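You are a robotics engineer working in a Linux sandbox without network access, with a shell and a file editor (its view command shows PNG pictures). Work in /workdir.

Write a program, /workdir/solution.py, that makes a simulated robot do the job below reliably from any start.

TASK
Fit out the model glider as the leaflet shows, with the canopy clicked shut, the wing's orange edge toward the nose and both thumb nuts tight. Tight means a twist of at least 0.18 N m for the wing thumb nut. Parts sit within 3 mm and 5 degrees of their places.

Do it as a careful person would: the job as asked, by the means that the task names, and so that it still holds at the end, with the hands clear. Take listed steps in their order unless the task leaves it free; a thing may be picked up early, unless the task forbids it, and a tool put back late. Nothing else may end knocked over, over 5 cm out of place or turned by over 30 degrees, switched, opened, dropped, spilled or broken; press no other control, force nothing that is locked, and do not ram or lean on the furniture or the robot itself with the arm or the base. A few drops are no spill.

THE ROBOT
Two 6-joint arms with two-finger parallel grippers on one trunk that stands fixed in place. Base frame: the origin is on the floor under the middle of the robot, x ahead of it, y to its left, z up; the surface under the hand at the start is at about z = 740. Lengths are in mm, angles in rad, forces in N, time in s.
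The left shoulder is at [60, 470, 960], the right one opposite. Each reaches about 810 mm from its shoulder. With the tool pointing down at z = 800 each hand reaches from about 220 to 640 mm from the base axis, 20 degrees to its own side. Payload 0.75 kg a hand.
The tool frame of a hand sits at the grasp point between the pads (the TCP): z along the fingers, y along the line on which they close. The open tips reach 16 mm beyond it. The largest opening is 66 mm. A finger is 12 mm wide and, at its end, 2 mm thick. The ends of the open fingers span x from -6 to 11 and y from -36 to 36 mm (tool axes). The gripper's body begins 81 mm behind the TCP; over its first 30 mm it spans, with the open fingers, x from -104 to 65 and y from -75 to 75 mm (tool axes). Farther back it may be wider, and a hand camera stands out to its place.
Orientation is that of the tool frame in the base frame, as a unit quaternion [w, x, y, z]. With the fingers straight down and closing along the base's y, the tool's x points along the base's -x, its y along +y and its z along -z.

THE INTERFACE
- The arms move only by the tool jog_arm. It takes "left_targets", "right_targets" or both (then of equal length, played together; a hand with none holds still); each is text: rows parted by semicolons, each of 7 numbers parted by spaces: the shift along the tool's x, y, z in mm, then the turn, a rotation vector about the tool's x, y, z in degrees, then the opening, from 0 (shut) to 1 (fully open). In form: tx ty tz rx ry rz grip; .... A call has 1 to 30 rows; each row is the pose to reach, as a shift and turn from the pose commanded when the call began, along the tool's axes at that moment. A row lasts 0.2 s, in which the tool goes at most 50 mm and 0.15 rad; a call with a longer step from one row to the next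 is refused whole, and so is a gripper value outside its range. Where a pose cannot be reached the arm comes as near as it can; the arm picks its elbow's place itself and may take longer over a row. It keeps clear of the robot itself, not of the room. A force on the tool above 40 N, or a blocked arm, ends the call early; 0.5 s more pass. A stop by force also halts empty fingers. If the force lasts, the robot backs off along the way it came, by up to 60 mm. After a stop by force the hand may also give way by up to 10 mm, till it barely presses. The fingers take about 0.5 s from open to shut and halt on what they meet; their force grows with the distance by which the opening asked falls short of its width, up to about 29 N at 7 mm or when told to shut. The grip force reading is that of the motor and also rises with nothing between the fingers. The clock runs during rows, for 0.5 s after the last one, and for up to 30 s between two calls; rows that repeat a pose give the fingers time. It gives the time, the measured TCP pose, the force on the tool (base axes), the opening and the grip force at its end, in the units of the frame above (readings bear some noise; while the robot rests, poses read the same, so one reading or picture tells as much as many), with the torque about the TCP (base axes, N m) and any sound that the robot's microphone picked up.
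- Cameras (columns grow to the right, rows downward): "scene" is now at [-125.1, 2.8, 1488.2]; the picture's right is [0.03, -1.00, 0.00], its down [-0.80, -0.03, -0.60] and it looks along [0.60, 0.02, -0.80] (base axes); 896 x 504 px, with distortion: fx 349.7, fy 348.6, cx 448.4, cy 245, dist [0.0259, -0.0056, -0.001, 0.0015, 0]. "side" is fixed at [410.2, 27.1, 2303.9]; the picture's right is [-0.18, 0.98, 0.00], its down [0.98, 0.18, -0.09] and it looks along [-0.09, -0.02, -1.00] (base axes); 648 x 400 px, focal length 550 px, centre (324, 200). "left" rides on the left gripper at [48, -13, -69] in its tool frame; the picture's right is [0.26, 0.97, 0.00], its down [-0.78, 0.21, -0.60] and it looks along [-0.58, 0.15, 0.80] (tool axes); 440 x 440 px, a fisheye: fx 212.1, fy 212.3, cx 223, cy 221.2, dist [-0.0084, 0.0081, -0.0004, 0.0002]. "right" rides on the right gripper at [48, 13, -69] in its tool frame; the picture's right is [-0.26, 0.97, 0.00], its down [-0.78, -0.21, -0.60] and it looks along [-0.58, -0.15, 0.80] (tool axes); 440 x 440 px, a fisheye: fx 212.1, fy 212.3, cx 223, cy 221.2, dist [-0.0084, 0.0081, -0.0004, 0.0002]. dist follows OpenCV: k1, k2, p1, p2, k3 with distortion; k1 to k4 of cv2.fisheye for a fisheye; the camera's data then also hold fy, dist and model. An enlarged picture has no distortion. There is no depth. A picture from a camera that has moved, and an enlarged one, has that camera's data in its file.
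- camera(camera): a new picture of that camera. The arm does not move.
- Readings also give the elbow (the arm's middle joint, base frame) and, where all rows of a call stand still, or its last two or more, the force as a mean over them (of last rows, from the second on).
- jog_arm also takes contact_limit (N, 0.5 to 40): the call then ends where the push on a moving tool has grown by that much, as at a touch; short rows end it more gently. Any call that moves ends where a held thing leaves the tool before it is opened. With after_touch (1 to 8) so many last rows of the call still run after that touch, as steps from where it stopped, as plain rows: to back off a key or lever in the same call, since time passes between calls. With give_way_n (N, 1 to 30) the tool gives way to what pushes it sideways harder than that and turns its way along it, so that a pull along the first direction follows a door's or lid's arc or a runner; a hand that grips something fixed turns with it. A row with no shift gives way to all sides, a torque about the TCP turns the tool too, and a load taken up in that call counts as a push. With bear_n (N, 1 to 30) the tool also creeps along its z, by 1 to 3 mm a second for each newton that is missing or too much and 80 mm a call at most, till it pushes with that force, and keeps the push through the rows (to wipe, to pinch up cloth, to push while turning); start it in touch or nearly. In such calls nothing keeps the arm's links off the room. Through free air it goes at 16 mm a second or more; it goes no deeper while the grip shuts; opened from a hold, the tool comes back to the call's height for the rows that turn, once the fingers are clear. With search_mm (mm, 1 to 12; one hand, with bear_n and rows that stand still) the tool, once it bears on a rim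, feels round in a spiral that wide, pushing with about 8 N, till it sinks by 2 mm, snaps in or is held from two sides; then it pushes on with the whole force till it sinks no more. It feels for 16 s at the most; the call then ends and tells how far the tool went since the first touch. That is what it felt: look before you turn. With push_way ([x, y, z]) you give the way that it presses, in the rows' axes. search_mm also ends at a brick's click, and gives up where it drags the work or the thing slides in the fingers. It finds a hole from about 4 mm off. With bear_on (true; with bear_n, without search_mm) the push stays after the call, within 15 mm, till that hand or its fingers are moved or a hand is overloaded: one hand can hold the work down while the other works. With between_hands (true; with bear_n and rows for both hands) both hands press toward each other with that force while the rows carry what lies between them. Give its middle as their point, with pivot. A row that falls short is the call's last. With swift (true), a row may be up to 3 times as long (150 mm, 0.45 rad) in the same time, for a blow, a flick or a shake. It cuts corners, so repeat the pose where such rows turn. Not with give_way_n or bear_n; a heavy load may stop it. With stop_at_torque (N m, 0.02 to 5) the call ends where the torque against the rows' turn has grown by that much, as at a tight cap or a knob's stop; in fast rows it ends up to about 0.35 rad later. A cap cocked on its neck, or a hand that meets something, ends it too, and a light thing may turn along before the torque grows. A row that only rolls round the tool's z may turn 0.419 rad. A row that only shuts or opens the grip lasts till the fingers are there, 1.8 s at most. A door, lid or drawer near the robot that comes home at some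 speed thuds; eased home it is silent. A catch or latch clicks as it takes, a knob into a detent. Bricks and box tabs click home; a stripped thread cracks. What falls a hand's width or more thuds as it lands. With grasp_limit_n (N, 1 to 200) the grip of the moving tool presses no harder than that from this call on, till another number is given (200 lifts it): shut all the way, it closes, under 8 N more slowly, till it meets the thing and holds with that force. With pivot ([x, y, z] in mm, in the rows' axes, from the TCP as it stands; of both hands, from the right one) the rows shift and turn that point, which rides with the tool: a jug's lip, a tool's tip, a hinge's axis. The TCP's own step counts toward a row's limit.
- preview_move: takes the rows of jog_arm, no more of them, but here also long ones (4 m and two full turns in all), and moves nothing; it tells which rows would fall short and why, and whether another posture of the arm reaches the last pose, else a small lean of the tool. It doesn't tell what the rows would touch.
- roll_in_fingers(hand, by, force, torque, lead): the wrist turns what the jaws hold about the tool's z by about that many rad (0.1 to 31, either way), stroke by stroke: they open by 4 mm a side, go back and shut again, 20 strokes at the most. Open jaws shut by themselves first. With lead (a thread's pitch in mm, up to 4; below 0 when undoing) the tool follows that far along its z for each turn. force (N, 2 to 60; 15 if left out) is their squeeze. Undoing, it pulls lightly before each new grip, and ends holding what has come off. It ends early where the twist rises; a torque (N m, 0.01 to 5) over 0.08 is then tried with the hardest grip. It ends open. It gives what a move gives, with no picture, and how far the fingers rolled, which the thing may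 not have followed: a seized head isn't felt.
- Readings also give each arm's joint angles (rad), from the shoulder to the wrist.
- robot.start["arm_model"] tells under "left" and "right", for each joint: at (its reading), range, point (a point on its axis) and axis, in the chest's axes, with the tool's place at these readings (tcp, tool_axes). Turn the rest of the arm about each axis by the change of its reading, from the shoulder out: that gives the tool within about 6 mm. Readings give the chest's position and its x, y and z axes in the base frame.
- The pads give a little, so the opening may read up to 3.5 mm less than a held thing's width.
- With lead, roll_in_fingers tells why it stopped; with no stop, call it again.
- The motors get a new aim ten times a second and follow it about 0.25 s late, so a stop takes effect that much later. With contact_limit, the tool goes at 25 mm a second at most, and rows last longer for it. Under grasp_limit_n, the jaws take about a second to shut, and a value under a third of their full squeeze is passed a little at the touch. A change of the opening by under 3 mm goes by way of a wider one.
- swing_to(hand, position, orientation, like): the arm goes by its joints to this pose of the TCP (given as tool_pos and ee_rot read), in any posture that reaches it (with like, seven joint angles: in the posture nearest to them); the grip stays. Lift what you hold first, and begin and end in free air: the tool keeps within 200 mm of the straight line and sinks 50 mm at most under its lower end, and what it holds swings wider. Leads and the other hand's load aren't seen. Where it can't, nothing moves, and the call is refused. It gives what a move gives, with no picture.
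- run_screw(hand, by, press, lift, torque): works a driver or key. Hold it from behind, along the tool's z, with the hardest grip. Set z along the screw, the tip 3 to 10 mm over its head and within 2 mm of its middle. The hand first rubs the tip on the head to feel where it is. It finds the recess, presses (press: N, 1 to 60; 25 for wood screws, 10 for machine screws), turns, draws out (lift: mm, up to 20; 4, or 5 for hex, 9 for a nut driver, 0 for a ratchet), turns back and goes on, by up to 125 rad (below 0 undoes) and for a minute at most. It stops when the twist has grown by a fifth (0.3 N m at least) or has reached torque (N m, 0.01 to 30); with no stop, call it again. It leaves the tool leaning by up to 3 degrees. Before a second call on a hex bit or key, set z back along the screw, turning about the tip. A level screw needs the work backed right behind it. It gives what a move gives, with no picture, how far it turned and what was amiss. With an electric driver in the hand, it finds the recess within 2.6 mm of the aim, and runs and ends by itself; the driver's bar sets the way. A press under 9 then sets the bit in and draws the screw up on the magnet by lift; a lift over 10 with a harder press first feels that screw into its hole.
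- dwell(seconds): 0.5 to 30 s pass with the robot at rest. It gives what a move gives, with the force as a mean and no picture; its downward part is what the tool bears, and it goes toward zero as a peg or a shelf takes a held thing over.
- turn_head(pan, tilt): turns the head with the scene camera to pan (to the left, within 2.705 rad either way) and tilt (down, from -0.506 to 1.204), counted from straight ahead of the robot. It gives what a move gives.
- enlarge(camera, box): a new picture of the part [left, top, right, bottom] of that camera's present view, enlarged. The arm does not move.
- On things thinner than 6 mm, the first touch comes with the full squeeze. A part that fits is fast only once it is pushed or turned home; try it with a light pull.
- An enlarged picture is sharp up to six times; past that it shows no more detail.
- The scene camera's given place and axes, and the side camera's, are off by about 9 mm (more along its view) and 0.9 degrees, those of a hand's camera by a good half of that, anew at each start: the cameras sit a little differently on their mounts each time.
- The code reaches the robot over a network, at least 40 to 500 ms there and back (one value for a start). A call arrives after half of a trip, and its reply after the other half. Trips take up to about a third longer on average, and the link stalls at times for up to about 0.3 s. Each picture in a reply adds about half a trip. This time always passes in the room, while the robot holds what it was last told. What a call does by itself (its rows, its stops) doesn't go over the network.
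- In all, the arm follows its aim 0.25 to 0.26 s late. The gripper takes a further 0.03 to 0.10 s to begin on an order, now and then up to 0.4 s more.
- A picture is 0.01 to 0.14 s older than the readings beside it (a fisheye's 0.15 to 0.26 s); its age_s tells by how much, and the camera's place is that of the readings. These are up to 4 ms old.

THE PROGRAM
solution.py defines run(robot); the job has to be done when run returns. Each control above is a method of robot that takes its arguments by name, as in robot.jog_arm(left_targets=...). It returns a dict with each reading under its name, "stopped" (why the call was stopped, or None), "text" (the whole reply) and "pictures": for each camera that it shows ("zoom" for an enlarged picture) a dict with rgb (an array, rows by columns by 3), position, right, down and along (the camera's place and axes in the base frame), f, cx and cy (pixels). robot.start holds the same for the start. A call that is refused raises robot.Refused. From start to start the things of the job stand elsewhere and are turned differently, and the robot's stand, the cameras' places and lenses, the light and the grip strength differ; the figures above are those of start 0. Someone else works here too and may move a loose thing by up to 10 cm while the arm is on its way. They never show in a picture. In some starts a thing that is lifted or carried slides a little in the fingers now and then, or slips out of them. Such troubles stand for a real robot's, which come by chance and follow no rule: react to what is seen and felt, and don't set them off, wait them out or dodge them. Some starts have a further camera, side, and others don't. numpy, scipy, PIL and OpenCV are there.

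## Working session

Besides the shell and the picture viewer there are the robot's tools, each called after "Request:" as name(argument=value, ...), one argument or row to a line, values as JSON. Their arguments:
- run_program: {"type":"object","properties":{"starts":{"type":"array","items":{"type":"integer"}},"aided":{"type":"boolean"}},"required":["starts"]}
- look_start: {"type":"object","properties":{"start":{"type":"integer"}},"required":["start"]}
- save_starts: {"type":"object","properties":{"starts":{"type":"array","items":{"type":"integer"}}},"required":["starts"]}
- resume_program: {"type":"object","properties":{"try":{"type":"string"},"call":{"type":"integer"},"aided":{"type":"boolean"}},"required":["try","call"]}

Start 0 reads:
t: 0.0
left_tool_pos: [313.8, 164.7, 1050.5]
left_ee_rot: [-0.007, 0.001, 1.0, 0.009]
left_wrist_force: [-0.3, 0.9, -0.2]
left_wrist_torque: [0.03, -0.03, 0.01]
left_finger_gap: 66.0
left_grip_force: 0.1
left_joint angles: [0.878, 0.141, 0.0, 1.424, 0.0, 1.599, 0.874]
left_elbow: [125.1, 391.9, 1249.0]
right_tool_pos: [333.1, -116.1, 996.6]
right_ee_rot: [-0.007, -0.002, 1.0, -0.008]
right_wrist_force: [0.1, -0.2, 0.0]
right_wrist_torque: [-0.04, -0.03, -0.01]
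right_finger_gap: 66.0
right_grip_force: 0.1
right_joint angles: [0.913, 0.326, 0.0, 1.339, 0.002, 1.497, 0.908]
right_elbow: [152.8, -348.9, 1225.1]
chest position: [0.2, 0.1, 959.9]
chest axes: [[1.0, 0.0, 0.0], [0.0, 1.0, 0.0], [0.0, 0.0, 1.0]]
head pan, tilt: [0.033, 0.922]
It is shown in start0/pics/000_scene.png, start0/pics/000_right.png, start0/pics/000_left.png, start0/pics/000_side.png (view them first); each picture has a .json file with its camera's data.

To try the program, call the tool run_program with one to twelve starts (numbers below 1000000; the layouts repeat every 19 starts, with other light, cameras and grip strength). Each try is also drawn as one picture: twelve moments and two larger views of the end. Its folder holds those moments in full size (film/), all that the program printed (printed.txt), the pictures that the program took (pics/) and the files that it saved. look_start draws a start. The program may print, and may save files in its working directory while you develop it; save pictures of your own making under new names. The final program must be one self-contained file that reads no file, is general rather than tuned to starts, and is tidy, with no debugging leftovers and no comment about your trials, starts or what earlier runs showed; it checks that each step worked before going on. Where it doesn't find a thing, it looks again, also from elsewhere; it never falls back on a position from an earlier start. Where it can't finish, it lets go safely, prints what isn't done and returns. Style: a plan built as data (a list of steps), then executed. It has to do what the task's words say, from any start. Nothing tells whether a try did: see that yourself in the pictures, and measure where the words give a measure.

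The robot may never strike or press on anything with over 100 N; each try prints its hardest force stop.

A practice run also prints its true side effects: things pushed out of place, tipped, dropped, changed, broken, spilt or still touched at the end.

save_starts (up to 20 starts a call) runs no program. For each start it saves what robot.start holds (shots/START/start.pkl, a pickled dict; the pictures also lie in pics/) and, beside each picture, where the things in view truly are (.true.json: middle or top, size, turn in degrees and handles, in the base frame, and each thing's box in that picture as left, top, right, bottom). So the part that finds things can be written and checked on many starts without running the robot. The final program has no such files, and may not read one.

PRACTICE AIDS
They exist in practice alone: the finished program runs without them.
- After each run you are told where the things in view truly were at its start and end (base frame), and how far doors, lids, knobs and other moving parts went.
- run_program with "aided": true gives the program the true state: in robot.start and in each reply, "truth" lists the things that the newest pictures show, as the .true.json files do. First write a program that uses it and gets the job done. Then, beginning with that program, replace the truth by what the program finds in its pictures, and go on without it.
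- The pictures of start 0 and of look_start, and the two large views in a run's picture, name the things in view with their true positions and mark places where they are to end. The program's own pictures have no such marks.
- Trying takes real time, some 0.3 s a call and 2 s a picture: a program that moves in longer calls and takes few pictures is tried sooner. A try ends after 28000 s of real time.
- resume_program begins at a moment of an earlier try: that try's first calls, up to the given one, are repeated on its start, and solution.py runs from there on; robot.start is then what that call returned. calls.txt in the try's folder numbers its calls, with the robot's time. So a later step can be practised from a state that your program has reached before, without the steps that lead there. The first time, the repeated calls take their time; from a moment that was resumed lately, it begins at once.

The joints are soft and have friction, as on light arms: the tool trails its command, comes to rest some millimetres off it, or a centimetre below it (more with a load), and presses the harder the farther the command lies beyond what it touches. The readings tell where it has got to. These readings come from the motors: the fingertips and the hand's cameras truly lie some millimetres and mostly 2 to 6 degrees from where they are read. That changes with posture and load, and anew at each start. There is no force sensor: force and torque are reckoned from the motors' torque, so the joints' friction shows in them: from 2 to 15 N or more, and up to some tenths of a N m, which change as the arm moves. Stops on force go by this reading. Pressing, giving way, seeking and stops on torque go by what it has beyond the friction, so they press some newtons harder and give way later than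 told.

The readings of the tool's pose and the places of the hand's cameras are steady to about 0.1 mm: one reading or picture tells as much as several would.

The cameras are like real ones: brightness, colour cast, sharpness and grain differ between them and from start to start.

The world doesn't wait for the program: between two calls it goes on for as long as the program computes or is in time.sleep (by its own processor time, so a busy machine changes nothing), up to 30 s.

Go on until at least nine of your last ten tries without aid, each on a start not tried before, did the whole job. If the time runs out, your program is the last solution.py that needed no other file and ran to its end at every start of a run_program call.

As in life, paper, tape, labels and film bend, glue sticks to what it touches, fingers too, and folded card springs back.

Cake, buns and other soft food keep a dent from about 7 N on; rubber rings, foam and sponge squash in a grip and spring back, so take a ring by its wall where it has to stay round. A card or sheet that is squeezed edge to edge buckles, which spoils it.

```bash
cd /workdir; ls -laR . | head -50; cat start0/pics/*.json; nproc; free -g; python3 -c "import cv2, scipy, numpy, sys; print(cv2.__version__, scipy.__version__, numpy.__version__, sys.version)"; pip list 2>/dev/null
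```

```text
.:
total 16
drwxr-xr-x  4 agent agent 4096 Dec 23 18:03 .
drwxr-xr-x 22 root  root  4096 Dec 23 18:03 ..
drwxr-xr-x  2 agent agent 4096 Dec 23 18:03 pics
drwxr-xr-x  3 agent agent 4096 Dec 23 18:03 start0

./pics:
total 8
drwxr-xr-x 2 agent agent 4096 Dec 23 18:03 .
drwxr-xr-x 4 agent agent 4096 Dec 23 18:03 ..

./start0:
total 12
drwxr-xr-x 3 agent agent 4096 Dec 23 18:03 .
drwxr-xr-x 4 agent agent 4096 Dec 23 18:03 ..
drwxr-xr-x 2 agent agent 4096 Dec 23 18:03 pics

./start0/pics:
total 1576
drwxr-xr-x 2 agent agent   4096 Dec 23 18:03 .
drwxr-xr-x 3 agent agent   4096 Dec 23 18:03 ..
-rw-r--r-- 1 agent agent    272 Jan  1  1970 000_left.json
-rw-r--r-- 1 agent agent 284874 Jan  1  1970 000_left.png
-rw-r--r-- 1 agent agent    275 Jan  1  1970 000_right.json
-rw-r--r-- 1 agent agent 320865 Jan  1  1970 000_right.png
-rw-r--r-- 1 agent agent    273 Jan  1  1970 000_scene.json
-rw-r--r-- 1 agent agent 591676 Jan  1  1970 000_scene.png
-rw-r--r-- 1 agent agent    194 Jan  1  1970 000_side.json
-rw-r--r-- 1 agent agent 384800 Jan  1  1970 000_side.png
{"position": [268.3, 150.4, 1120.2], "right": [-0.2529, 0.9672, 0.0206], "down": [0.7848, 0.1927, 0.5891], "along": [0.5658, 0.1652, -0.8078], "f": 212.1, "cx": 223.0, "cy": 221.2, "fy": 212.3, "dist": [-0.0084, 0.0081, -0.0004, 0.0002], "model": "fisheye", "age_s": 0.26}{"position": [285.1, -102.7, 1067.4], "right": [0.2532, 0.9673, -0.0189], "down": [0.7853, -0.1941, 0.5879], "along": [0.565, -0.1636, -0.8088], "f": 212.1, "cx": 223.0, "cy": 221.2, "fy": 212.3, "dist": [-0.0084, 0.0081, -0.0004, 0.0002], "model": "fisheye", "age_s": 0.212}{"position": [-125.1, 2.8, 1488.2], "right": [0.0338, -0.9994, 0.0], "down": [-0.7965, -0.0269, -0.6041], "along": [0.6037, 0.0204, -0.7969], "f": 349.7, "cx": 448.4, "cy": 245.0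, "fy": 348.6, "dist": [0.0259, -0.0056, -0.001, 0.0015, 0], "model": "radial", "age_s": 0.032}{"position": [410.2, 27.1, 2303.9], "right": [-0.183, 0.9831, 0.0], "down": [0.9787, 0.1822, -0.0943], "along": [-0.0927, -0.0173, -0.9955], "f": 549.5, "cx": 324.0, "cy": 200.0, "age_s": 0.044}2
               total        used        free      shared  buff/cache   available
Mem:               3           0           3           0           0           3
Swap:              0           0           0
4.12.0 1.16.1 2.3.5 3.13.15 (main, Aug  5 2026, 12:25:43) [GCC 15.3.0]
```

View /workdir/start0/pics/000_scene.png

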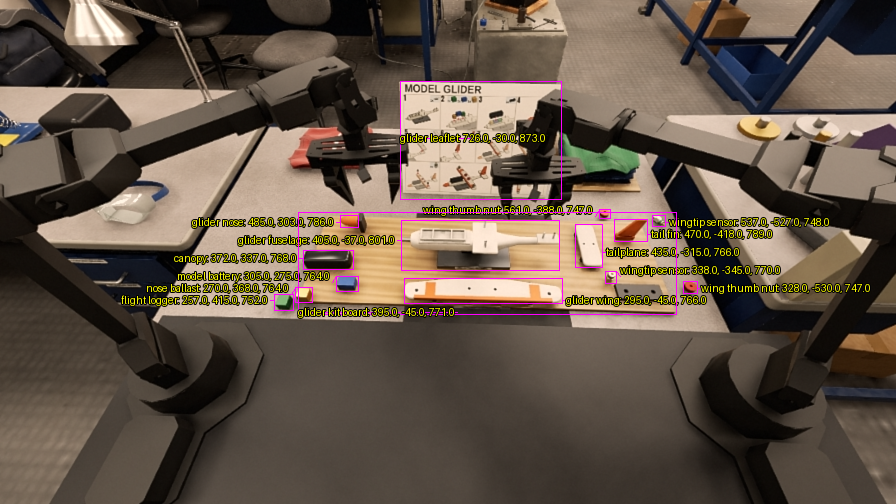

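View /workdir/start0/pics/000_right.png

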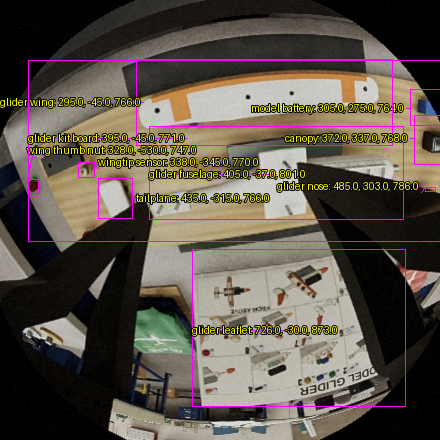

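View /workdir/start0/pics/000_left.png

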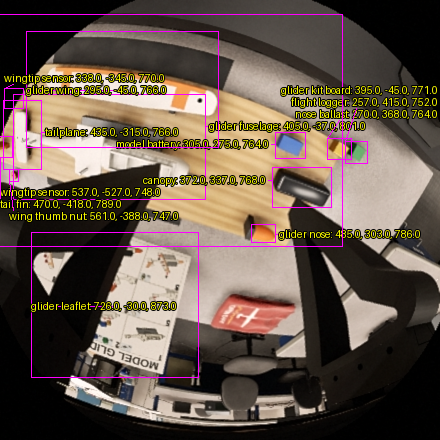

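View /workdir/start0/pics/000_side.png

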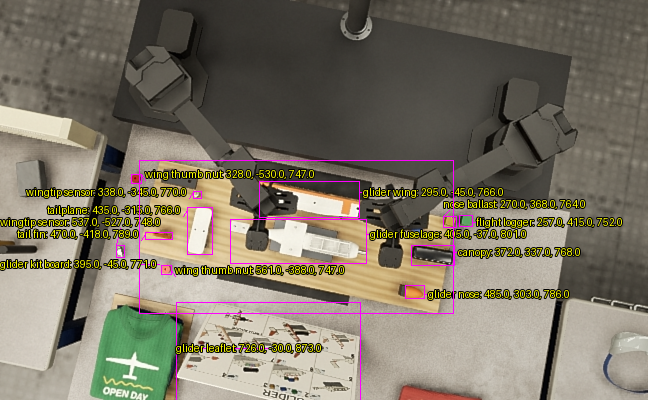

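Request:
save_starts(
  starts=[0,1,2,3,4,5,6,7,8,9,10,11,12,13,14,15,16,17,18],
)

```text
shots/0: start.pkl, pics/000_scene.true.json, pics/000_right.true.json, pics/000_left.true.json, pics/000_side.true.json
shots/1: start.pkl, pics/000_scene.true.json, pics/000_right.true.json, pics/000_left.true.json, pics/000_side.true.json
shots/2: start.pkl, pics/000_scene.true.json, pics/000_right.true.json, pics/000_left.true.json, pics/000_side.true.json
shots/3: start.pkl, pics/000_scene.true.json, pics/000_right.true.json, pics/000_left.true.json, pics/000_side.true.json
shots/4: start.pkl, pics/000_scene.true.json, pics/000_right.true.json, pics/000_left.true.json, pics/000_side.true.json
shots/5: start.pkl, pics/000_scene.true.json, pics/000_right.true.json, pics/000_left.true.json, pics/000_side.true.json
shots/6: start.pkl, pics/000_scene.true.json, pics/000_right.true.json, pics/000_left.true.json, pics/000_side.true.json
shots/7: start.pkl, pics/000_scene.true.json, pics/000_right.true.json, pics/000_left.true.json, pics/000_side.true.json
shots/8: start.pkl, pics/000_scene.true.json, pics/000_right.true.json, pics/000_left.true.json, pics/000_side.true.json
shots/9: start.pkl, pics/000_scene.true.json, pics/000_right.true.json, pics/000_left.true.json, pics/000_side.true.json
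shots/10: start.pkl, pics/000_scene.true.json, pics/000_right.true.json, pics/000_left.true.json, pics/000_side.true.json
shots/11: start.pkl, pics/000_scene.true.json, pics/000_right.true.json, pics/000_left.true.json, pics/000_side.true.json
shots/12: start.pkl, pics/000_scene.true.json, pics/000_right.true.json, pics/000_left.true.json, pics/000_side.true.json
shots/13: start.pkl, pics/000_scene.true.json, pics/000_right.true.json, pics/000_left.true.json, pics/000_side.true.json
shots/14: start.pkl, pics/000_scene.true.json, pics/000_right.true.json, pics/000_left.true.json, pics/000_side.true.json
shots/15: start.pkl, pics/000_scene.true.json, pics/000_right.true.json, pics/000_left.true.json, pics/000_side.true.json
shots/16: start.pkl, pics/000_scene.true.json, pics/000_right.true.json, pics/000_left.true.json, pics/000_side.true.json
shots/17: start.pkl, pics/000_scene.true.json, pics/000_right.true.json, pics/000_left.true.json, pics/000_side.true.json
shots/18: start.pkl, pics/000_scene.true.json, pics/000_right.true.json, pics/000_left.true.json, pics/000_side.true.json
```

```bash
cd /workdir; ls -R shots | head -40; cat shots/0/pics/*scene.true.json
```

```text
shots:
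0
1
10
11
12
13
14
15
16
17
18
2
3
4
5
6
7
8
9

shots/0:
pics
start.pkl

shots/0/pics:
000_left.json
000_left.png
000_left.true.json
000_right.json
000_right.png
000_right.true.json
000_scene.json
000_scene.png
000_scene.true.json
000_side.json
000_side.png
000_side.true.json

shots/1:
{"time_s": 0.0, "things": [{"name": "glider fuselage", "centre": [405.0, -37.0, 801.0], "size": [376.0, 92.0, 99.0], "yaw": -90.0, "tilt": 0, "foot_top_z": [752.0, 851.0], "box": [401, 220, 559, 270]}, {"name": "nose ballast", "centre": [270.0, 368.0, 764.0], "size": [24.0, 26.0, 24.0], "yaw": -4.0, "tilt": 0, "foot_top_z": [752.0, 776.0], "box": [295, 287, 312, 302]}, {"name": "model battery", "centre": [305.0, 275.0, 764.0], "size": [40.0, 26.0, 24.0], "yaw": -90.0, "tilt": 0, "foot_top_z": [752.0, 776.0], "box": [336, 276, 358, 291]}, {"name": "flight logger", "centre": [257.0, 415.0, 752.0], "size": [28.0, 26.0, 24.0], "yaw": -2.0, "tilt": 0, "foot_top_z": [740.0, 764.0], "box": [274, 294, 293, 310]}, {"name": "glider wing", "centre": [295.0, -45.0, 766.0], "size": [56.0, 354.0, 9.0], "yaw": 0.0, "tilt": 0, "foot_top_z": [762.0, 771.0], "box": [404, 278, 562, 303]}, {"name": "wingtip sensor", "centre": [537.0, -527.0, 748.0], "size": [17.0, 20.0, 36.0], "yaw": -58.0, "tilt": 90, "foot_top_z": [736.0, 761.0], "box": [652, 215, 665, 226]}, {"name": "wingtip sensor", "centre": [338.0, -345.0, 770.0], "size": [17.0, 20.0, 36.0], "yaw": 101.0, "tilt": 0, "foot_top_z": [752.0, 788.0], "box": [605, 271, 616, 283]}, {"name": "tailplane", "centre": [435.0, -315.0, 766.0], "size": [46.0, 126.0, 8.0], "yaw": -90.0, "tilt": 0, "foot_top_z": [762.0, 770.0], "box": [575, 224, 602, 267]}, {"name": "tail fin", "centre": [470.0, -418.0, 789.0], "size": [52.0, 13.0, 75.0], "yaw": -90.0, "tilt": 0, "foot_top_z":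 [752.0, 827.0], "box": [614, 219, 647, 241]}, {"name": "glider nose", "centre": [485.0, 303.0, 786.0], "size": [32.0, 32.0, 51.0], "yaw": 89.0, "tilt": 90, "foot_top_z": [769.0, 802.0], "box": [340, 215, 358, 227]}, {"name": "canopy", "centre": [372.0, 337.0, 768.0], "size": [114.0, 40.0, 32.0], "yaw": 92.0, "tilt": 0, "foot_top_z": [752.0, 784.0], "box": [303, 250, 353, 269]}, {"name": "wing thumb nut", "centre": [328.0, -530.0, 747.0], "size": [26.0, 26.0, 15.0], "yaw": -116.0, "tilt": 0, "foot_top_z": [740.0, 755.0], "box": [683, 281, 697, 293]}, {"name": "wing thumb nut", "centre": [561.0, -388.0, 747.0], "size": [26.0, 26.0, 15.0], "yaw": 29.0, "tilt": 0, "foot_top_z": [740.0, 755.0], "box": [599, 209, 610, 218]}, {"name": "glider kit board", "centre": [395.0, -45.0, 771.0], "size": [860.0, 270.0, 62.0], "yaw": -90.0, "tilt": 0, "foot_top_z": [740.0, 802.0], "box": [298, 212, 676, 314]}, {"name": "glider leaflet", "centre": [726.0, -30.0, 873.0], "size": [420.0, 193.0, 265.0], "yaw": -92.0, "tilt": 0, "foot_top_z": [740.0, 1005.0], "box": [400, 81, 561, 199]}]}
```

```bash
cd /workdir; python3 -c "
import pickle, json
s=pickle.load(open('shots/0/start.pkl','rb'))
for k,v in s.items():
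    if k=='pictures':
        for c,p in v.items(): print(c,{a:(b if a!='rgb' else b.shape) for a,b in p.items()})
    else: print(k,repr(v))
for i in range(19):
    t=json.load(open(f'shots/{i}/pics/000_scene.true.json'))
    print('---',i)
    for th in t['things']: print('  ',th['name'],th['centre'],th['size'],th['yaw'],th['tilt'], {k:v for k,v in th.items() if k not in ('name','centre','size','yaw','tilt','box','foot_top_z')})
" | head -150
```

```text
stopped None
text 't: 0.0\nleft_tool_pos: [313.8, 164.7, 1050.5]\nleft_ee_rot: [-0.007, 0.001, 1.0, 0.009]\nleft_wrist_force: [-0.3, 0.9, -0.2]\nleft_wrist_torque: [0.03, -0.03, 0.01]\nleft_finger_gap: 66.0\nleft_grip_force: 0.1\nleft_joint angles: [0.878, 0.141, 0.0, 1.424, 0.0, 1.599, 0.874]\nleft_elbow: [125.1, 391.9, 1249.0]\nright_tool_pos: [333.1, -116.1, 996.6]\nright_ee_rot: [-0.007, -0.002, 1.0, -0.008]\nright_wrist_force: [0.1, -0.2, 0.0]\nright_wrist_torque: [-0.04, -0.03, -0.01]\nright_finger_gap: 66.0\nright_grip_force: 0.1\nright_joint angles: [0.913, 0.326, 0.0, 1.339, 0.002, 1.497, 0.908]\nright_elbow: [152.8, -348.9, 1225.1]\nchest position: [0.2, 0.1, 959.9]\nchest axes: [[1.0, 0.0, 0.0], [0.0, 1.0, 0.0], [0.0, 0.0, 1.0]]\nhead pan, tilt: [0.033, 0.922]'
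t 0.0
left_tool_pos [313.8, 164.7, 1050.5]
left_ee_rot [-0.007, 0.001, 1.0, 0.009]
left_wrist_force [-0.3, 0.9, -0.2]
left_wrist_torque [0.03, -0.03, 0.01]
left_finger_gap 66.0
left_grip_force 0.1
left_joint angles [0.878, 0.141, 0.0, 1.424, 0.0, 1.599, 0.874]
left_elbow [125.1, 391.9, 1249.0]
right_tool_pos [333.1, -116.1, 996.6]
right_ee_rot [-0.007, -0.002, 1.0, -0.008]
right_wrist_force [0.1, -0.2, 0.0]
right_wrist_torque [-0.04, -0.03, -0.01]
right_finger_gap 66.0
right_grip_force 0.1
right_joint angles [0.913, 0.326, 0.0, 1.339, 0.002, 1.497, 0.908]
right_elbow [152.8, -348.9, 1225.1]
chest position [0.2, 0.1, 959.9]
chest axes [[1.0, 0.0, 0.0], [0.0, 1.0, 0.0], [0.0, 0.0, 1.0]]
head pan, tilt [0.033, 0.922]
scene {'position': array([-125.1,    2.8, 1488.2]), 'right': array([ 0.0338, -0.9994,  0.    ]), 'down': array([-0.7965, -0.0269, -0.6041]), 'along': array([ 0.6037,  0.0204, -0.7969]), 'f': 349.7, 'cx': 448.4, 'cy': 245.0, 'fy': 348.6, 'dist': array([ 0.0259, -0.0056, -0.001 ,  0.0015,  0.    ]), 'model': 'radial', 'age_s': 0.032, 'rgb': (504, 896, 3)}
right {'position': array([ 285.1, -102.7, 1067.4]), 'right': array([ 0.2532,  0.9673, -0.0189]), 'down': array([ 0.7853, -0.1941,  0.5879]), 'along': array([ 0.565 , -0.1636, -0.8088]), 'f': 212.1, 'cx': 223.0, 'cy': 221.2, 'fy': 212.3, 'dist': array([-0.0084,  0.0081, -0.0004,  0.0002]), 'model': 'fisheye', 'age_s': 0.212, 'rgb': (440, 440, 3)}
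left {'position': array([ 268.3,  150.4, 1120.2]), 'right': array([-0.2529,  0.9672,  0.0206]), 'down': array([0.7848, 0.1927, 0.5891]), 'along': array([ 0.5658,  0.1652, -0.8078]), 'f': 212.1, 'cx': 223.0, 'cy': 221.2, 'fy': 212.3, 'dist': array([-0.0084,  0.0081, -0.0004,  0.0002]), 'model': 'fisheye', 'age_s': 0.26, 'rgb': (440, 440, 3)}
side {'position': array([ 410.2,   27.1, 2303.9]), 'right': array([-0.183 ,  0.9831,  0.    ]), 'down': array([ 0.9787,  0.1822, -0.0943]), 'along': array([-0.0927, -0.0173, -0.9955]), 'f': 549.5, 'cx': 324.0, 'cy': 200.0, 'age_s': 0.044, 'rgb': (400, 648, 3)}
arm_model {'left': {'at': [0.87738, 0.1412, 0.0, 1.42401, 0.00017, 1.59855, 0.87424], 'range': [[-3.05433, 3.05433], [-1.81514, 1.22173], [0.0, 0.0], [0.03491, 3.10669], [-3.05433, 3.05433], [-1.8326, 2.19911], [-3.05433, 3.05433]], 'point': [[60.0, 470.0, -48.0], [60.0, 470.0, 0.0], [60.0, 470.0, 0.0], [124.7, 392.2, 288.6], [252.5, 238.4, 289.7], [316.4, 161.4, 290.3], [314.9, 163.2, 185.6]], 'axis': [[0.0, 0.0, -1.0], [0.7691, 0.6391, 0.0], [0.0, 0.0, 0.0], [0.7691, 0.6391, 0.0], [-0.6391, 0.7691, -0.0055], [0.7691, 0.6391, -0.0002], [0.0144, -0.017, 0.9998]], 'slides': [False, False, False, False, False, False, False], 'tcp': [313.6, 164.8, 90.6], 'tool_axes': [[-0.9999, 0.0023, 0.0136], [0.0025, 0.9999, 0.017], [-0.0136, 0.017, -0.9998]]}, 'right': {'at': [0.91281, 0.32707, 0.0, 1.33919, 0.00192, 1.49714, 0.90809], 'range': [[-3.05433, 3.05433], [-1.81514, 1.22173], [0.0, 0.0], [0.03491, 3.10669], [-3.05433, 3.05433], [-1.8326, 2.19911], [-3.05433, 3.05433]], 'point': [[60.0, -470.0, -48.1], [60.0, -470.0, 0.0], [60.0, -470.0, 0.0], [153.4, -349.1, 265.0], [275.2, -191.6, 245.9], [336.1, -112.8, 236.4], [334.5, -114.5, 131.6]], 'axis': [[0.0, 0.0, 1.0], [-0.7912, 0.6115, 0.0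], [0.0, 0.0, 0.0], [-0.7912, 0.6115, 0.0], [0.6088, 0.7876, -0.0953], [-0.7911, 0.6117, 0.0019], [-0.0149, -0.0161, -0.9998]], 'slides': [False, False, False, False, False, False, False], 'tcp': [333.2, -116.1, 36.7], 'tool_axes': [[-0.9999, -0.0037, 0.0141], [-0.0039, 0.9999, -0.0161], [-0.0141, -0.0161, -0.9998]]}}
--- 0
   glider fuselage [405.0, -37.0, 801.0] [376.0, 92.0, 99.0] -90.0 0 {}
   nose ballast [270.0, 368.0, 764.0] [24.0, 26.0, 24.0] -4.0 0 {}
   model battery [305.0, 275.0, 764.0] [40.0, 26.0, 24.0] -90.0 0 {}
   flight logger [257.0, 415.0, 752.0] [28.0, 26.0, 24.0] -2.0 0 {}
   glider wing [295.0, -45.0, 766.0] [56.0, 354.0, 9.0] 0.0 0 {}
   wingtip sensor [537.0, -527.0, 748.0] [17.0, 20.0, 36.0] -58.0 90 {}
   wingtip sensor [338.0, -345.0, 770.0] [17.0, 20.0, 36.0] 101.0 0 {}
   tailplane [435.0, -315.0, 766.0] [46.0, 126.0, 8.0] -90.0 0 {}
   tail fin [470.0, -418.0, 789.0] [52.0, 13.0, 75.0] -90.0 0 {}
   glider nose [485.0, 303.0, 786.0] [32.0, 32.0, 51.0] 89.0 90 {}
   canopy [372.0, 337.0, 768.0] [114.0, 40.0, 32.0] 92.0 0 {}
   wing thumb nut [328.0, -530.0, 747.0] [26.0, 26.0, 15.0] -116.0 0 {}
   wing thumb nut [561.0, -388.0, 747.0] [26.0, 26.0, 15.0] 29.0 0 {}
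   glider kit board [395.0, -45.0, 771.0] [860.0, 270.0, 62.0] -90.0 0 {}
   glider leaflet [726.0, -30.0, 873.0] [420.0, 193.0, 265.0] -92.0 0 {}
--- 1
   glider fuselage [505.0, -87.0, 801.0] [376.0, 92.0, 99.0] -90.0 0 {}
   nose ballast [658.0, 332.0, 753.0] [24.0, 26.0, 24.0] -57.0 90 {}
   model battery [363.0, 319.0, 764.0] [40.0, 26.0, 24.0] -3.0 0 {}
   flight logger [491.0, 239.0, 764.0] [28.0, 26.0, 24.0] 102.0 0 {}
   glider wing [395.0, -95.0, 766.0] [56.0, 354.0, 9.0] 0.0 0 {}
   wingtip sensor [378.0, -323.0, 770.0] [17.0, 20.0, 36.0] -61.0 0 {}
   wingtip sensor [597.0, -292.0, 770.0] [17.0, 20.0, 36.0] -89.0 0 {}
   tailplane [535.0, -365.0, 766.0] [46.0, 126.0, 8.0] -90.0 0 {}
   tail fin [570.0, -468.0, 789.0] [52.0, 13.0, 75.0] -90.0 0 {}
   glider nose [585.0, 253.0, 786.0] [32.0, 32.0, 51.0] 89.0 90 {}
   canopy [517.0, 369.0, 764.0] [114.0, 40.0, 32.0] 77.0 7 {}
   wing thumb nut [653.0, -359.0, 747.0] [26.0, 26.0, 15.0] -157.0 0 {}
   wing thumb nut [342.0, -378.0, 747.0] [26.0, 26.0, 15.0] 54.0 0 {}
   glider kit board [495.0, -95.0, 771.0] [860.0, 270.0, 62.0] -90.0 0 {}
--- 2
   glider fuselage [361.0, -86.0, 801.0] [376.0, 92.0, 99.0] -90.0 0 {}
   nose ballast [407.0, 318.0, 764.0] [24.0, 26.0, 24.0] 119.0 0 {}
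   model battery [522.0, 307.0, 753.0] [40.0, 26.0, 24.0] 79.0 90 {}
   flight logger [265.0, 370.0, 752.0] [28.0, 26.0, 24.0] -21.0 0 {}
   glider wing [251.0, -93.0, 766.0] [56.0, 354.0, 9.0] 0.0 0 {}
   wingtip sensor [519.0, -380.0, 758.0] [17.0, 20.0, 36.0] -6.0 0 {}
   wingtip sensor [435.0, -569.0, 758.0] [17.0, 20.0, 36.0] -26.0 0 {}
   tailplane [389.0, -364.0, 766.0] [46.0, 126.0, 8.0] -90.0 0 {}
   tail fin [423.0, -467.0, 789.0] [52.0, 13.0, 75.0] -90.0 0 {}
   glider nose [444.0, 254.0, 785.0] [32.0, 32.0, 51.0] 88.0 90 {}
   canopy [312.0, 301.0, 768.0] [114.0, 40.0, 32.0] 1.0 0 {}
   wing thumb nut [330.0, -569.0, 747.0] [26.0, 26.0, 15.0] 75.0 0 {}
   wing thumb nut [242.0, -532.0, 752.0] [26.0, 26.0, 15.0] -44.0 58 {}
   glider kit board [351.0, -94.0, 771.0] [860.0, 270.0, 62.0] -90.0 0 {}
   glider leaflet [669.0, -93.0, 873.0] [420.0, 193.0, 265.0] -87.0 0 {}
--- 3
   glider fuselage [455.0, -87.0, 801.0] [376.0, 92.0, 99.0] -90.0 0 {}
   nose ballast [447.0, 376.0, 752.0] [24.0, 26.0, 24.0] 65.0 0 {}
   model battery [477.0, 289.0, 764.0] [40.0, 26.0, 24.0] -156.0 0 {}
   flight logger [355.0, 150.0, 764.0] [28.0, 26.0, 24.0] -90.0 0 {}
   glider wing [345.0, -95.0, 766.0] [56.0, 354.0, 9.0] 0.0 0 {}
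   wingtip sensor [397.0, -419.0, 770.0] [17.0, 20.0, 36.0] -170.0 0 {}
   wingtip sensor [407.0, -514.0, 770.0] [17.0, 20.0, 36.0] 143.0 0 {}
   tailplane [485.0, -365.0, 766.0] [46.0, 126.0, 8.0] -90.0 0 {}
   tail fin [520.0, -468.0, 789.0] [52.0, 13.0, 75.0] -90.0 0 {}
   glider nose [535.0, 253.0, 786.0] [32.0, 32.0, 51.0] 89.0 90 {}
   canopy [354.0, 305.0, 768.0] [114.0, 40.0, 32.0] -23.0 0 {}
   wing thumb nut [450.0, -591.0, 747.0] [26.0, 26.0, 15.0] 40.0 0 {}
   wing thumb nut [290.0, -289.0, 747.0] [26.0, 26.0, 15.0] -9.0 0 {}
   glider kit board [445.0, -95.0, 771.0] [860.0, 270.0, 62.0] -90.0 0 {}
--- 4
   glider fuselage [405.0, -37.0, 801.0] [376.0, 92.0, 99.0] -90.0 0 {}
   nose ballast [293.0, 411.0, 753.0] [24.0, 26.0, 24.0] -166.0 90 {}
   model battery [305.0, 275.0, 764.0] [40.0, 26.0, 24.0] -90.0 0 {}
   flight logger [305.0, 200.0, 764.0] [28.0, 26.0, 24.0] -90.0 0 {}
   glider wing [295.0, -45.0, 766.0] [56.0, 354.0, 9.0] 0.0 0 {}
   wingtip sensor [352.0, -515.0, 758.0] [17.0, 20.0, 36.0] -91.0 0 {}
   wingtip sensor [563.0, -328.0, 758.0] [17.0, 20.0, 36.0] -85.0 0 {}
   tailplane [435.0, -315.0, 766.0] [46.0, 126.0, 8.0] -90.0 0 {}
   tail fin [470.0, -418.0, 789.0] [52.0, 13.0, 75.0] -90.0 0 {}
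   glider nose [485.0, 303.0, 786.0] [32.0, 32.0, 51.0] 89.0 90 {}
   canopy [389.0, 393.0, 767.0] [114.0, 40.0, 32.0] 31.0 13 {}
   wing thumb nut [541.0, -292.0, 750.0] [26.0, 26.0, 15.0] 99.0 28 {}
   wing thumb nut [358.0, -369.0, 759.0] [26.0, 26.0, 15.0] -66.0 0 {}
   glider kit board [395.0, -45.0, 771.0] [860.0, 270.0, 62.0] -90.0 0 {}
   glider leaflet [723.0, -54.0, 873.0] [420.0, 193.0, 265.0] -91.0 0 {}
--- 5
   glider fuselage [505.0, -37.0, 801.0] [376.0, 92.0, 99.0] -90.0 0 {}
   nose ballast [473.0, 383.0, 764.0] [24.0, 26.0, 24.0] 12.0 0 {}
   model battery [594.0, 400.0, 759.0] [40.0, 26.0, 24.0] 130.0 21 {}
   flight logger [412.0, 309.0, 764.0] [28.0, 26.0, 24.0] -112.0 0 {}
   glider wing [395.0, -45.0, 766.0] [56.0, 354.0, 9.0] 0.0 0 {}
   wingtip sensor [363.0, -288.0, 770.0] [17.0, 20.0, 36.0] 145.0 0 {}
   wingtip sensor [657.0, -373.0, 758.0] [17.0, 20.0, 36.0] 156.0 0 {}
   tailplane [535.0, -315.0, 766.0] [46.0, 126.0, 8.0] -90.0 0 {}
   tail fin [570.0, -418.0, 789.0] [52.0, 13.0, 75.0] -90.0 0 {}
   glider nose [585.0, 303.0, 785.0] [32.0, 32.0, 51.0] 88.0 90 {}
   canopy [490.0, 275.0, 768.0] [114.0, 40.0, 32.0] -90.0 0 {}
   wing thumb nut [437.0, -503.0, 747.0] [26.0, 26.0, 15.0] -138.0 0 {}
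   wing thumb nut [622.0, -190.0, 759.0] [26.0, 26.0, 15.0] -106.0 0 {}
   glider kit board [495.0, -45.0, 771.0] [860.0, 270.0, 62.0] -90.0 0 {}
--- 6
   glider fuselage [405.0, -37.0, 801.0] [376.0, 92.0, 99.0] -90.0 0 {}
   nose ballast [425.0, 374.0, 764.0] [24.0, 26.0, 24.0] -47.0 0 {}
   model battery [239.0, 304.0, 758.0] [40.0, 26.0, 24.0] 27.0 17 {}
   flight logger [296.0, 417.0, 753.0] [28.0, 26.0, 24.0] 171.0 90 {}
   glider wing [295.0, -45.0, 766.0] [56.0, 354.0, 9.0] 0.0 0 {}
   wingtip sensor [469.0, -261.0, 770.0] [17.0, 20.0, 36.0] 168.0 0 {}
   wingtip sensor [491.0, -498.0, 758.0] [17.0, 20.0, 36.0] -151.0 0 {}
   tailplane [435.0, -315.0, 766.0] [46.0, 126.0, 8.0] -90.0 0 {}
   tail fin [470.0, -418.0, 789.0] [52.0, 13.0, 75.0] -90.0 0 {}
   glider nose [485.0, 303.0, 785.0] [32.0, 32.0, 51.0] 88.0 90 {}
   canopy [353.0, 410.0, 765.0] [114.0, 40.0, 32.0] -77.0 8 {}
   wing thumb nut [314.0, -523.0, 747.0] [26.0, 26.0, 15.0] -30.0 0 {}
   wing thumb nut [572.0, -362.0, 747.0] [26.0, 26.0, 15.0] -119.0 180 {}
   glider kit board [395.0, -45.0, 771.0] [860.0, 270.0, 62.0] -90.0 0 {}
   glider leaflet [723.0, -45.0, 873.0] [420.0, 193.0, 265.0] -84.0 0 {}
--- 7
   glider fuselage [405.0, -87.0, 801.0] [376.0, 92.0, 99.0] -90.0 0 {}
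   nose ballast [420.0, 330.0, 764.0] [24.0, 26.0, 24.0] -144.0 0 {}
   model battery [286.0, 365.0, 753.0] [40.0, 26.0, 24.0] -19.0 90 {}
   flight logger [478.0, 306.0, 764.0] [28.0, 26.0, 24.0] 83.0 0 {}
   glider wing [295.0, -95.0, 766.0] [56.0, 354.0, 9.0] 0.0 0 {}
   wingtip sensor [552.0, -417.0, 758.0] [17.0, 20.0, 36.0] -43.0 0 {}
   wingtip sensor [463.0, -300.0, 770.0] [17.0, 20.0, 36.0] -19.0 0 {}
   tailplane [435.0, -365.0, 766.0] [46.0, 126.0, 8.0] -90.0 0 {}
   tail fin [470.0, -468.0, 789.0] [52.0, 13.0, 75.0] -90.0 0 {}
   glider nose [485.0, 253.0, 785.0] [32.0, 32.0, 51.0] 88.0 90 {}
   canopy [350.0, 331.0, 768.0] [114.0, 40.0, 32.0] -81.0 0 {}
   wing thumb nut [507.0, -548.0, 747.0] [26.0, 26.0, 15.0] -88.0 0 {}
   wing thumb nut [425.0, -496.0, 759.0] [26.0, 26.0, 15.0] 113.0 0 {}Exception ignored on flushing sys.stdout:
BrokenPipeError: [Errno 32] Broken pipe
```

```bash
cd /workdir; cat > solution.py <<'E'
import numpy as np
def run(robot):
    r = robot.jog_arm(left_targets="0 40 0 0 0 0 1;0 80 0 0 0 0 1;0 120 0 0 0 0 1;0 160 0 0 0 0 1;0 200 0 0 0 0 1", right_targets="0 -40 0 0 0 0 1;0 -80 0 0 0 0 1;0 -120 0 0 0 0 1;0 -160 0 0 0 0 1;0 -200 0 0 0 0 1;0 -200 0 0 0 0 1"[:-17])
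    print(r['text'])
    print({k:v for k,v in r.items() if k not in ('pictures','text')})
    for box in ([390,70,570,210],[400,80,480,135],[480,80,565,135],[400,125,480,170],[480,125,565,170],[400,155,480,200],[480,155,565,200],[395,210,565,310],[270,205,400,315],[565,200,705,315]):
        r = robot.enlarge(camera="scene", box=box)
        print(r['text'])
        print({k:(v if k!='rgb' else v.shape) for k,v in r['pictures']['zoom'].items()})
E
```

```text
(no output)
```

Request:
run_program(
  starts=[0],
)

```text
start 0: the program ran to its end; ended at 4 s after 11 calls; force stops 0; side effects: none; picture: runs/002_start0/film.png
truly, at the start (base frame, mm): glider fuselage middle [405.0, -37.0, 801.0], turned -90.0 degrees; nose ballast middle [270.0, 368.0, 764.0], turned -4.0 degrees; model battery middle [305.0, 275.0, 764.0], turned -90.0 degrees; flight logger middle [257.0, 415.0, 752.0], turned -2.0 degrees; glider wing middle [295.0, -45.0, 766.0], turned 0.0 degrees; wingtip sensor middle [537.0, -527.0, 748.0], turned -58.0 degrees; wingtip sensor middle [338.0, -345.0, 770.0], turned 101.0 degrees; tailplane middle [435.0, -315.0, 766.0], turned -90.0 degrees; tail fin middle [470.0, -418.0, 789.0], turned -90.0 degrees; glider nose middle [485.0, 303.0, 786.0], turned 89.0 degrees; canopy middle [372.0, 337.0, 768.0], turned 92.0 degrees; wing thumb nut middle [328.0, -530.0, 747.0], turned -116.0 degrees; wing thumb nut middle [561.0, -388.0, 747.0], turned 29.0 degrees; glider kit board middle [395.0, -45.0, 771.0], turned -90.0 degrees; glider leaflet middle [726.0, -30.0, 873.0], turned -92.0 degrees
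truly, at the end (base frame, mm): glider fuselage middle [405.0, -37.0, 801.0], turned -90.0 degrees; nose ballast middle [270.0, 368.0, 764.0], turned -4.0 degrees; model battery middle [305.0, 275.0, 764.0], turned -90.0 degrees; flight logger middle [257.0, 415.0, 752.0], turned -2.0 degrees; glider wing middle [295.0, -45.0, 766.0], turned 0.0 degrees; wingtip sensor middle [537.0, -527.0, 748.0], turned -58.0 degrees; wingtip sensor middle [338.0, -345.0, 770.0], turned 101.0 degrees; tailplane middle [435.0, -315.0, 766.0], turned -90.0 degrees; tail fin middle [470.0, -418.0, 789.0], turned -90.0 degrees; glider nose middle [485.0, 303.0, 786.0], turned 89.0 degrees; canopy middle [372.0, 337.0, 768.0], turned 92.0 degrees; wing thumb nut middle [328.0, -530.0, 747.0], turned -116.0 degrees; wing thumb nut middle [561.0, -388.0, 747.0], turned 29.0 degrees; glider kit board middle [395.0, -45.0, 771.0], turned -90.0 degrees
, 'cx': 526.1, 'cy': 1526.5, 'age_s': 0.05, 'rgb': (506, 896, 3)}
9.23 times; it has an f, cx and cy of its own
{'position': array([-125.1,    2.8, 1488.2]), 'right': array([ 0.0338, -0.9994,  0.    ]), 'down': array([-0.7965, -0.0269, -0.6041]), 'along': array([ 0.6037,  0.0204, -0.7969]), 'f': 3228.6, 'cx': -230.5, 'cy': 1516.7, 'age_s': 0.054, 'rgb': (506, 896, 3)}
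11.22 times; it has an f, cx and cy of its own
{'position': array([-125.1,    2.8, 1488.2]), 'right': array([ 0.0338, -0.9994,  0.    ]), 'down': array([-0.7965, -0.0269, -0.6041]), 'along': array([ 0.6037,  0.0204, -0.7969]), 'f': 3923.8, 'cx': 542.8, 'cy': 1346.3, 'age_s': 0.026, 'rgb': (506, 896, 3)}
10.60 times; it has an f, cx and cy of its own
{'position': array([-125.1,    2.8, 1488.2]), 'right': array([ 0.0338, -0.9994,  0.    ]), 'down': array([-0.7965, -0.0269, -0.6041]), 'along': array([ 0.6037,  0.0204, -0.7969]), 'f': 3707.4, 'cx': -332.8, 'cy': 1284.3, 'age_s': 0.03, 'rgb': (506, 896, 3)}
11.21 times; it has an f, cx and cy of its own
{'position': array([-125.1,    2.8, 1488.2]), 'right': array([ 0.0338, -0.9994,  0.    ]), 'down': array([-0.7965, -0.0269, -0.6041]), 'along': array([ 0.6037,  0.0204, -0.7969]), 'f': 3919.8, 'cx': 542.3, 'cy': 1009.9, 'age_s': 0.044, 'rgb': (506, 896, 3)}
10.60 times; it has an f, cx and cy of its own
{'position': array([-125.1,    2.8, 1488.2]), 'right': array([ 0.0338, -0.9994,  0.    ]), 'down': array([-0.7965, -0.0269, -0.6041]), 'along': array([ 0.6037,  0.0204, -0.7969]), 'f': 3707.4, 'cx': -333.7, 'cy': 967.6, 'age_s': 0.025, 'rgb': (506, 896, 3)}
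5.05 times; it has an f, cx and cy of its own
{'position': array([-125.1,    2.8, 1488.2]), 'right': array([ 0.0338, -0.9994,  0.    ]), 'down': array([-0.7965, -0.0269, -0.6041]), 'along': array([ 0.6037,  0.0204, -0.7969]), 'f': 1764.4, 'cx': 289.7, 'cy': 176.8, 'age_s': 0.03, 'rgb': (506, 896, 3)}
4.59 times; it has an f, cx and cy of its own
{'position': array([-125.1,    2.8, 1488.2]), 'right': array([ 0.0338, -0.9994,  0.    ]), 'down': array([-0.7965, -0.0269, -0.6041]), 'along': array([ 0.6037,  0.0204, -0.7969]), 'f': 1603.5, 'cx': 966.2, 'cy': 183.6, 'age_s': 0.044, 'rgb': (506, 896, 3)}
4.40 times; it has an f, cx and cy of its own
{'position': array([-125.1,    2.8, 1488.2]), 'right': array([ 0.0338, -0.9994,  0.    ]), 'down': array([-0.7965, -0.0269, -0.6041]), 'along': array([ 0.6037,  0.0204, -0.7969]), 'f': 1539.6, 'cx': -363.8, 'cy': 197.5, 'age_s': 0.048, 'rgb': (506, 896, 3)}
```

```bash
cd /workdir; ls -R runs/002_start0; cat runs/002_start0/printed.txt | head -60; cat runs/002_start0/calls.txt
```

```text
runs/002_start0:
calls.txt
film
film.png
pics
printed.txt
solution.py

runs/002_start0/film:
00_0s.png
01_0s.png
02_0s.png
03_0s.png
04_0s.png
05_0s.png
06_4s.png
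07_4s.png
08_4s.png
09_4s.png
10_4s.png
11_4s.png

runs/002_start0/pics:
000_left.json
000_left.png
000_right.json
000_right.png
000_scene.json
000_scene.png
000_side.json
000_side.png
002_zoom.json
002_zoom.png
003_zoom.json
003_zoom.png
004_zoom.json
004_zoom.png
005_zoom.json
005_zoom.png
006_zoom.json
006_zoom.png
007_zoom.json
007_zoom.png
008_zoom.json
008_zoom.png
009_zoom.json
009_zoom.png
010_zoom.json
010_zoom.png
011_zoom.json
011_zoom.png
t: 1.6
left_tool_pos: [316.3, 364.4, 1053.7]
left_ee_rot: [-0.01, 0.0, 1.0, 0.003]
left_wrist_force: [7.3, -3.5, 3.4]
left_wrist_torque: [-0.1, -0.1, 0.08]
left_finger_gap: 66.0
left_grip_force: 0.1
left_joint angles: [0.389, -0.257, 0.0, 1.868, 0.002, 1.552, 0.387]
left_elbow: [43.0, 477.1, 1265.1]
right_tool_pos: [333.6, -312.6, 998.8]
right_ee_rot: [-0.008, -0.001, 1.0, -0.004]
right_wrist_force: [6.8, 4.3, 1.5]
right_wrist_torque: [-0.06, 0.09, -0.06]
right_finger_gap: 66.0
right_grip_force: 0.0
right_joint angles: [0.522, -0.108, 0.0, 1.901, 0.0, 1.368, 0.518]
right_elbow: [83.0, -457.1, 1265.2]
left joints allow a turn about the tool's z of: [3.316, -2.618]
right joints allow a turn about the tool's z of: [2.443, -3.491]
chest position: [0.2, 0.1, 959.9]
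chest axes: [[1.0, 0.0, 0.0], [0.0, 1.0, 0.0], [0.0, 0.0, 1.0]]
head pan, tilt: [0.033, 0.922]
{'stopped': None, 't': 1.6, 'left_tool_pos': [316.3, 364.4, 1053.7], 'left_ee_rot': [-0.01, 0.0, 1.0, 0.003], 'left_wrist_force': [7.3, -3.5, 3.4], 'left_wrist_torque': [-0.1, -0.1, 0.08], 'left_finger_gap': 66.0, 'left_grip_force': 0.1, 'left_joint angles': [0.389, -0.257, 0.0, 1.868, 0.002, 1.552, 0.387], 'left_elbow': [43.0, 477.1, 1265.1], 'right_tool_pos': [333.6, -312.6, 998.8], 'right_ee_rot': [-0.008, -0.001, 1.0, -0.004], 'right_wrist_force': [6.8, 4.3, 1.5], 'right_wrist_torque': [-0.06, 0.09, -0.06], 'right_finger_gap': 66.0, 'right_grip_force': 0.0, 'right_joint angles': [0.522, -0.108, 0.0, 1.901, 0.0, 1.368, 0.518], 'right_elbow': [83.0, -457.1, 1265.2], "left joints allow a turn about the tool's z of": [3.316, -2.618], "right joints allow a turn about the tool's z of": [2.443, -3.491], 'chest position': [0.2, 0.1, 959.9], 'chest axes': [[1.0, 0.0, 0.0], [0.0, 1.0, 0.0], [0.0, 0.0, 1.0]], 'head pan, tilt': [0.033, 0.922]}
3.63 times; it has an f, cx and cy of its own
{'position': array([-125.1,    2.8, 1488.2]), 'right': array([ 0.0338, -0.9994,  0.    ]), 'down': array([-0.7965, -0.0269, -0.6041]), 'along': array([ 0.6037,  0.0204, -0.7969]), 'f': 1269.4, 'cx': 334.2, 'cy': 632.2, 'age_s': 0.026, 'rgb': (506, 896, 3)}
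9.29 times; it has an f, cx and cy of its own
{'position': array([-125.1,    2.8, 1488.2]), 'right': array([ 0.0338, -0.9994,  0.    ]), 'down': array([-0.7965, -0.0269, -0.6041]), 'along': array([ 0.6037,  0.0204, -0.7969]), 'f': 3248.0, 'cx': 526.1, 'cy': 1526.5, 'age_s': 0.05, 'rgb': (506, 896, 3)}
9.23 times; it has an f, cx and cy of its own
{'position': array([-125.1,    2.8, 1488.2]), 'right': array([ 0.0338, -0.9994,  0.    ]), 'down': array([-0.7965, -0.0269, -0.6041]), 'along': array([ 0.6037,  0.0204, -0.7969]), 'f': 3228.6, 'cx': -230.5, 'cy': 1516.7, 'age_s': 0.054, 'rgb': (506, 896, 3)}
11.22 times; it has an f, cx and cy of its own
{'position': array([-125.1,    2.8, 1488.2]), 'right': array([ 0.0338, -0.9994,  0.    ]), 'down': array([-0.7965, -0.0269, -0.6041]), 'along': array([ 0.6037,  0.0204, -0.7969]), 'f': 3923.8, 'cx': 542.8, 'cy': 1346.3, 'age_s': 0.026, 'rgb': (506, 896, 3)}
10.60 times; it has an f, cx and cy of its own
{'position': array([-125.1,    2.8, 1488.2]), 'right': array([ 0.0338, -0.9994,  0.    ]), 'down': array([-0.7965, -0.0269, -0.6041]), 'along': array([ 0.6037,  0.0204, -0.7969]), 'f': 3707.4, 'cx': -332.8, 'cy': 1284.3, 'age_s': 0.03, 'rgb': (506, 896, 3)}
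11.21 times; it has an f, cx and cy of its own
{'position': array([-125.1,    2.8, 1488.2]), 'right': array([ 0.0338, -0.9994,  0.    ]), 'down': array([-0.7965, -0.0269, -0.6041]), 'along': array([ 0.6037,  0.0204, -0.7969]), 'f': 3919.8, 'cx': 542.3, 'cy': 1009.9, 'age_s': 0.044, 'rgb': (506, 896, 3)}
10.60 times; it has an f, cx and cy of its own
{'position': array([-125.1,    2.8, 1488.2]), 'right': array([ 0.0338, -0.9994,  0.    ]), 'down': array([-0.7965, -0.0269, -0.6041]), 'along': array([ 0.6037,  0.0204, -0.7969]), 'f': 3707.4, 'cx': -333.7, 'cy': 967.6, 'age_s': 0.025, 'rgb': (506, 896, 3)}
5.05 times; it has an f, cx and cy of its own
{'position': array([-125.1,    2.8, 1488.2]), 'right': array([ 0.0338, -0.9994,  0.    ]), 'down': array([-0.7965, -0.0269, -0.6041]), 'along': array([ 0.6037,  0.0204, -0.7969]), 'f': 1764.4, 'cx': 289.7, 'cy': 176.8, 'age_s': 0.03, 'rgb': (506, 896, 3)}
4.59 times; it has an f, cx and cy of its own
{'position': array([-125.1,    2.8, 1488.2]), 'right': array([ 0.0338, -0.9994,  0.    ]), 'down': array([-0.7965, -0.0269, -0.6041]), 'along': array([ 0.6037,  0.0204, -0.7969]), 'f': 1603.5, 'cx': 966.2, 'cy': 183.6, 'age_s': 0.044, 'rgb': (506, 896, 3)}
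4.40 times; it has an f, cx and cy of its own
{'position': array([-125.1,    2.8, 1488.2]), 'right': array([ 0.0338, -0.9994,  0.    ]), 'down': array([-0.7965, -0.0269, -0.6041]), 'along': array([ 0.6037,  0.0204, -0.7969]), 'f': 1539.6, 'cx': -363.8, 'cy': 197.5, 'age_s': 0.048, 'rgb': (506, 896, 3)}
1 1.6 s jog_arm
2 1.8 s enlarge
3 2.1 s enlarge
4 2.4 s enlarge
5 2.6 s enlarge
6 2.9 s enlarge
7 3.2 s enlarge
8 3.5 s enlarge
9 3.8 s enlarge
10 4.0 s enlarge
11 4.3 s enlarge
```

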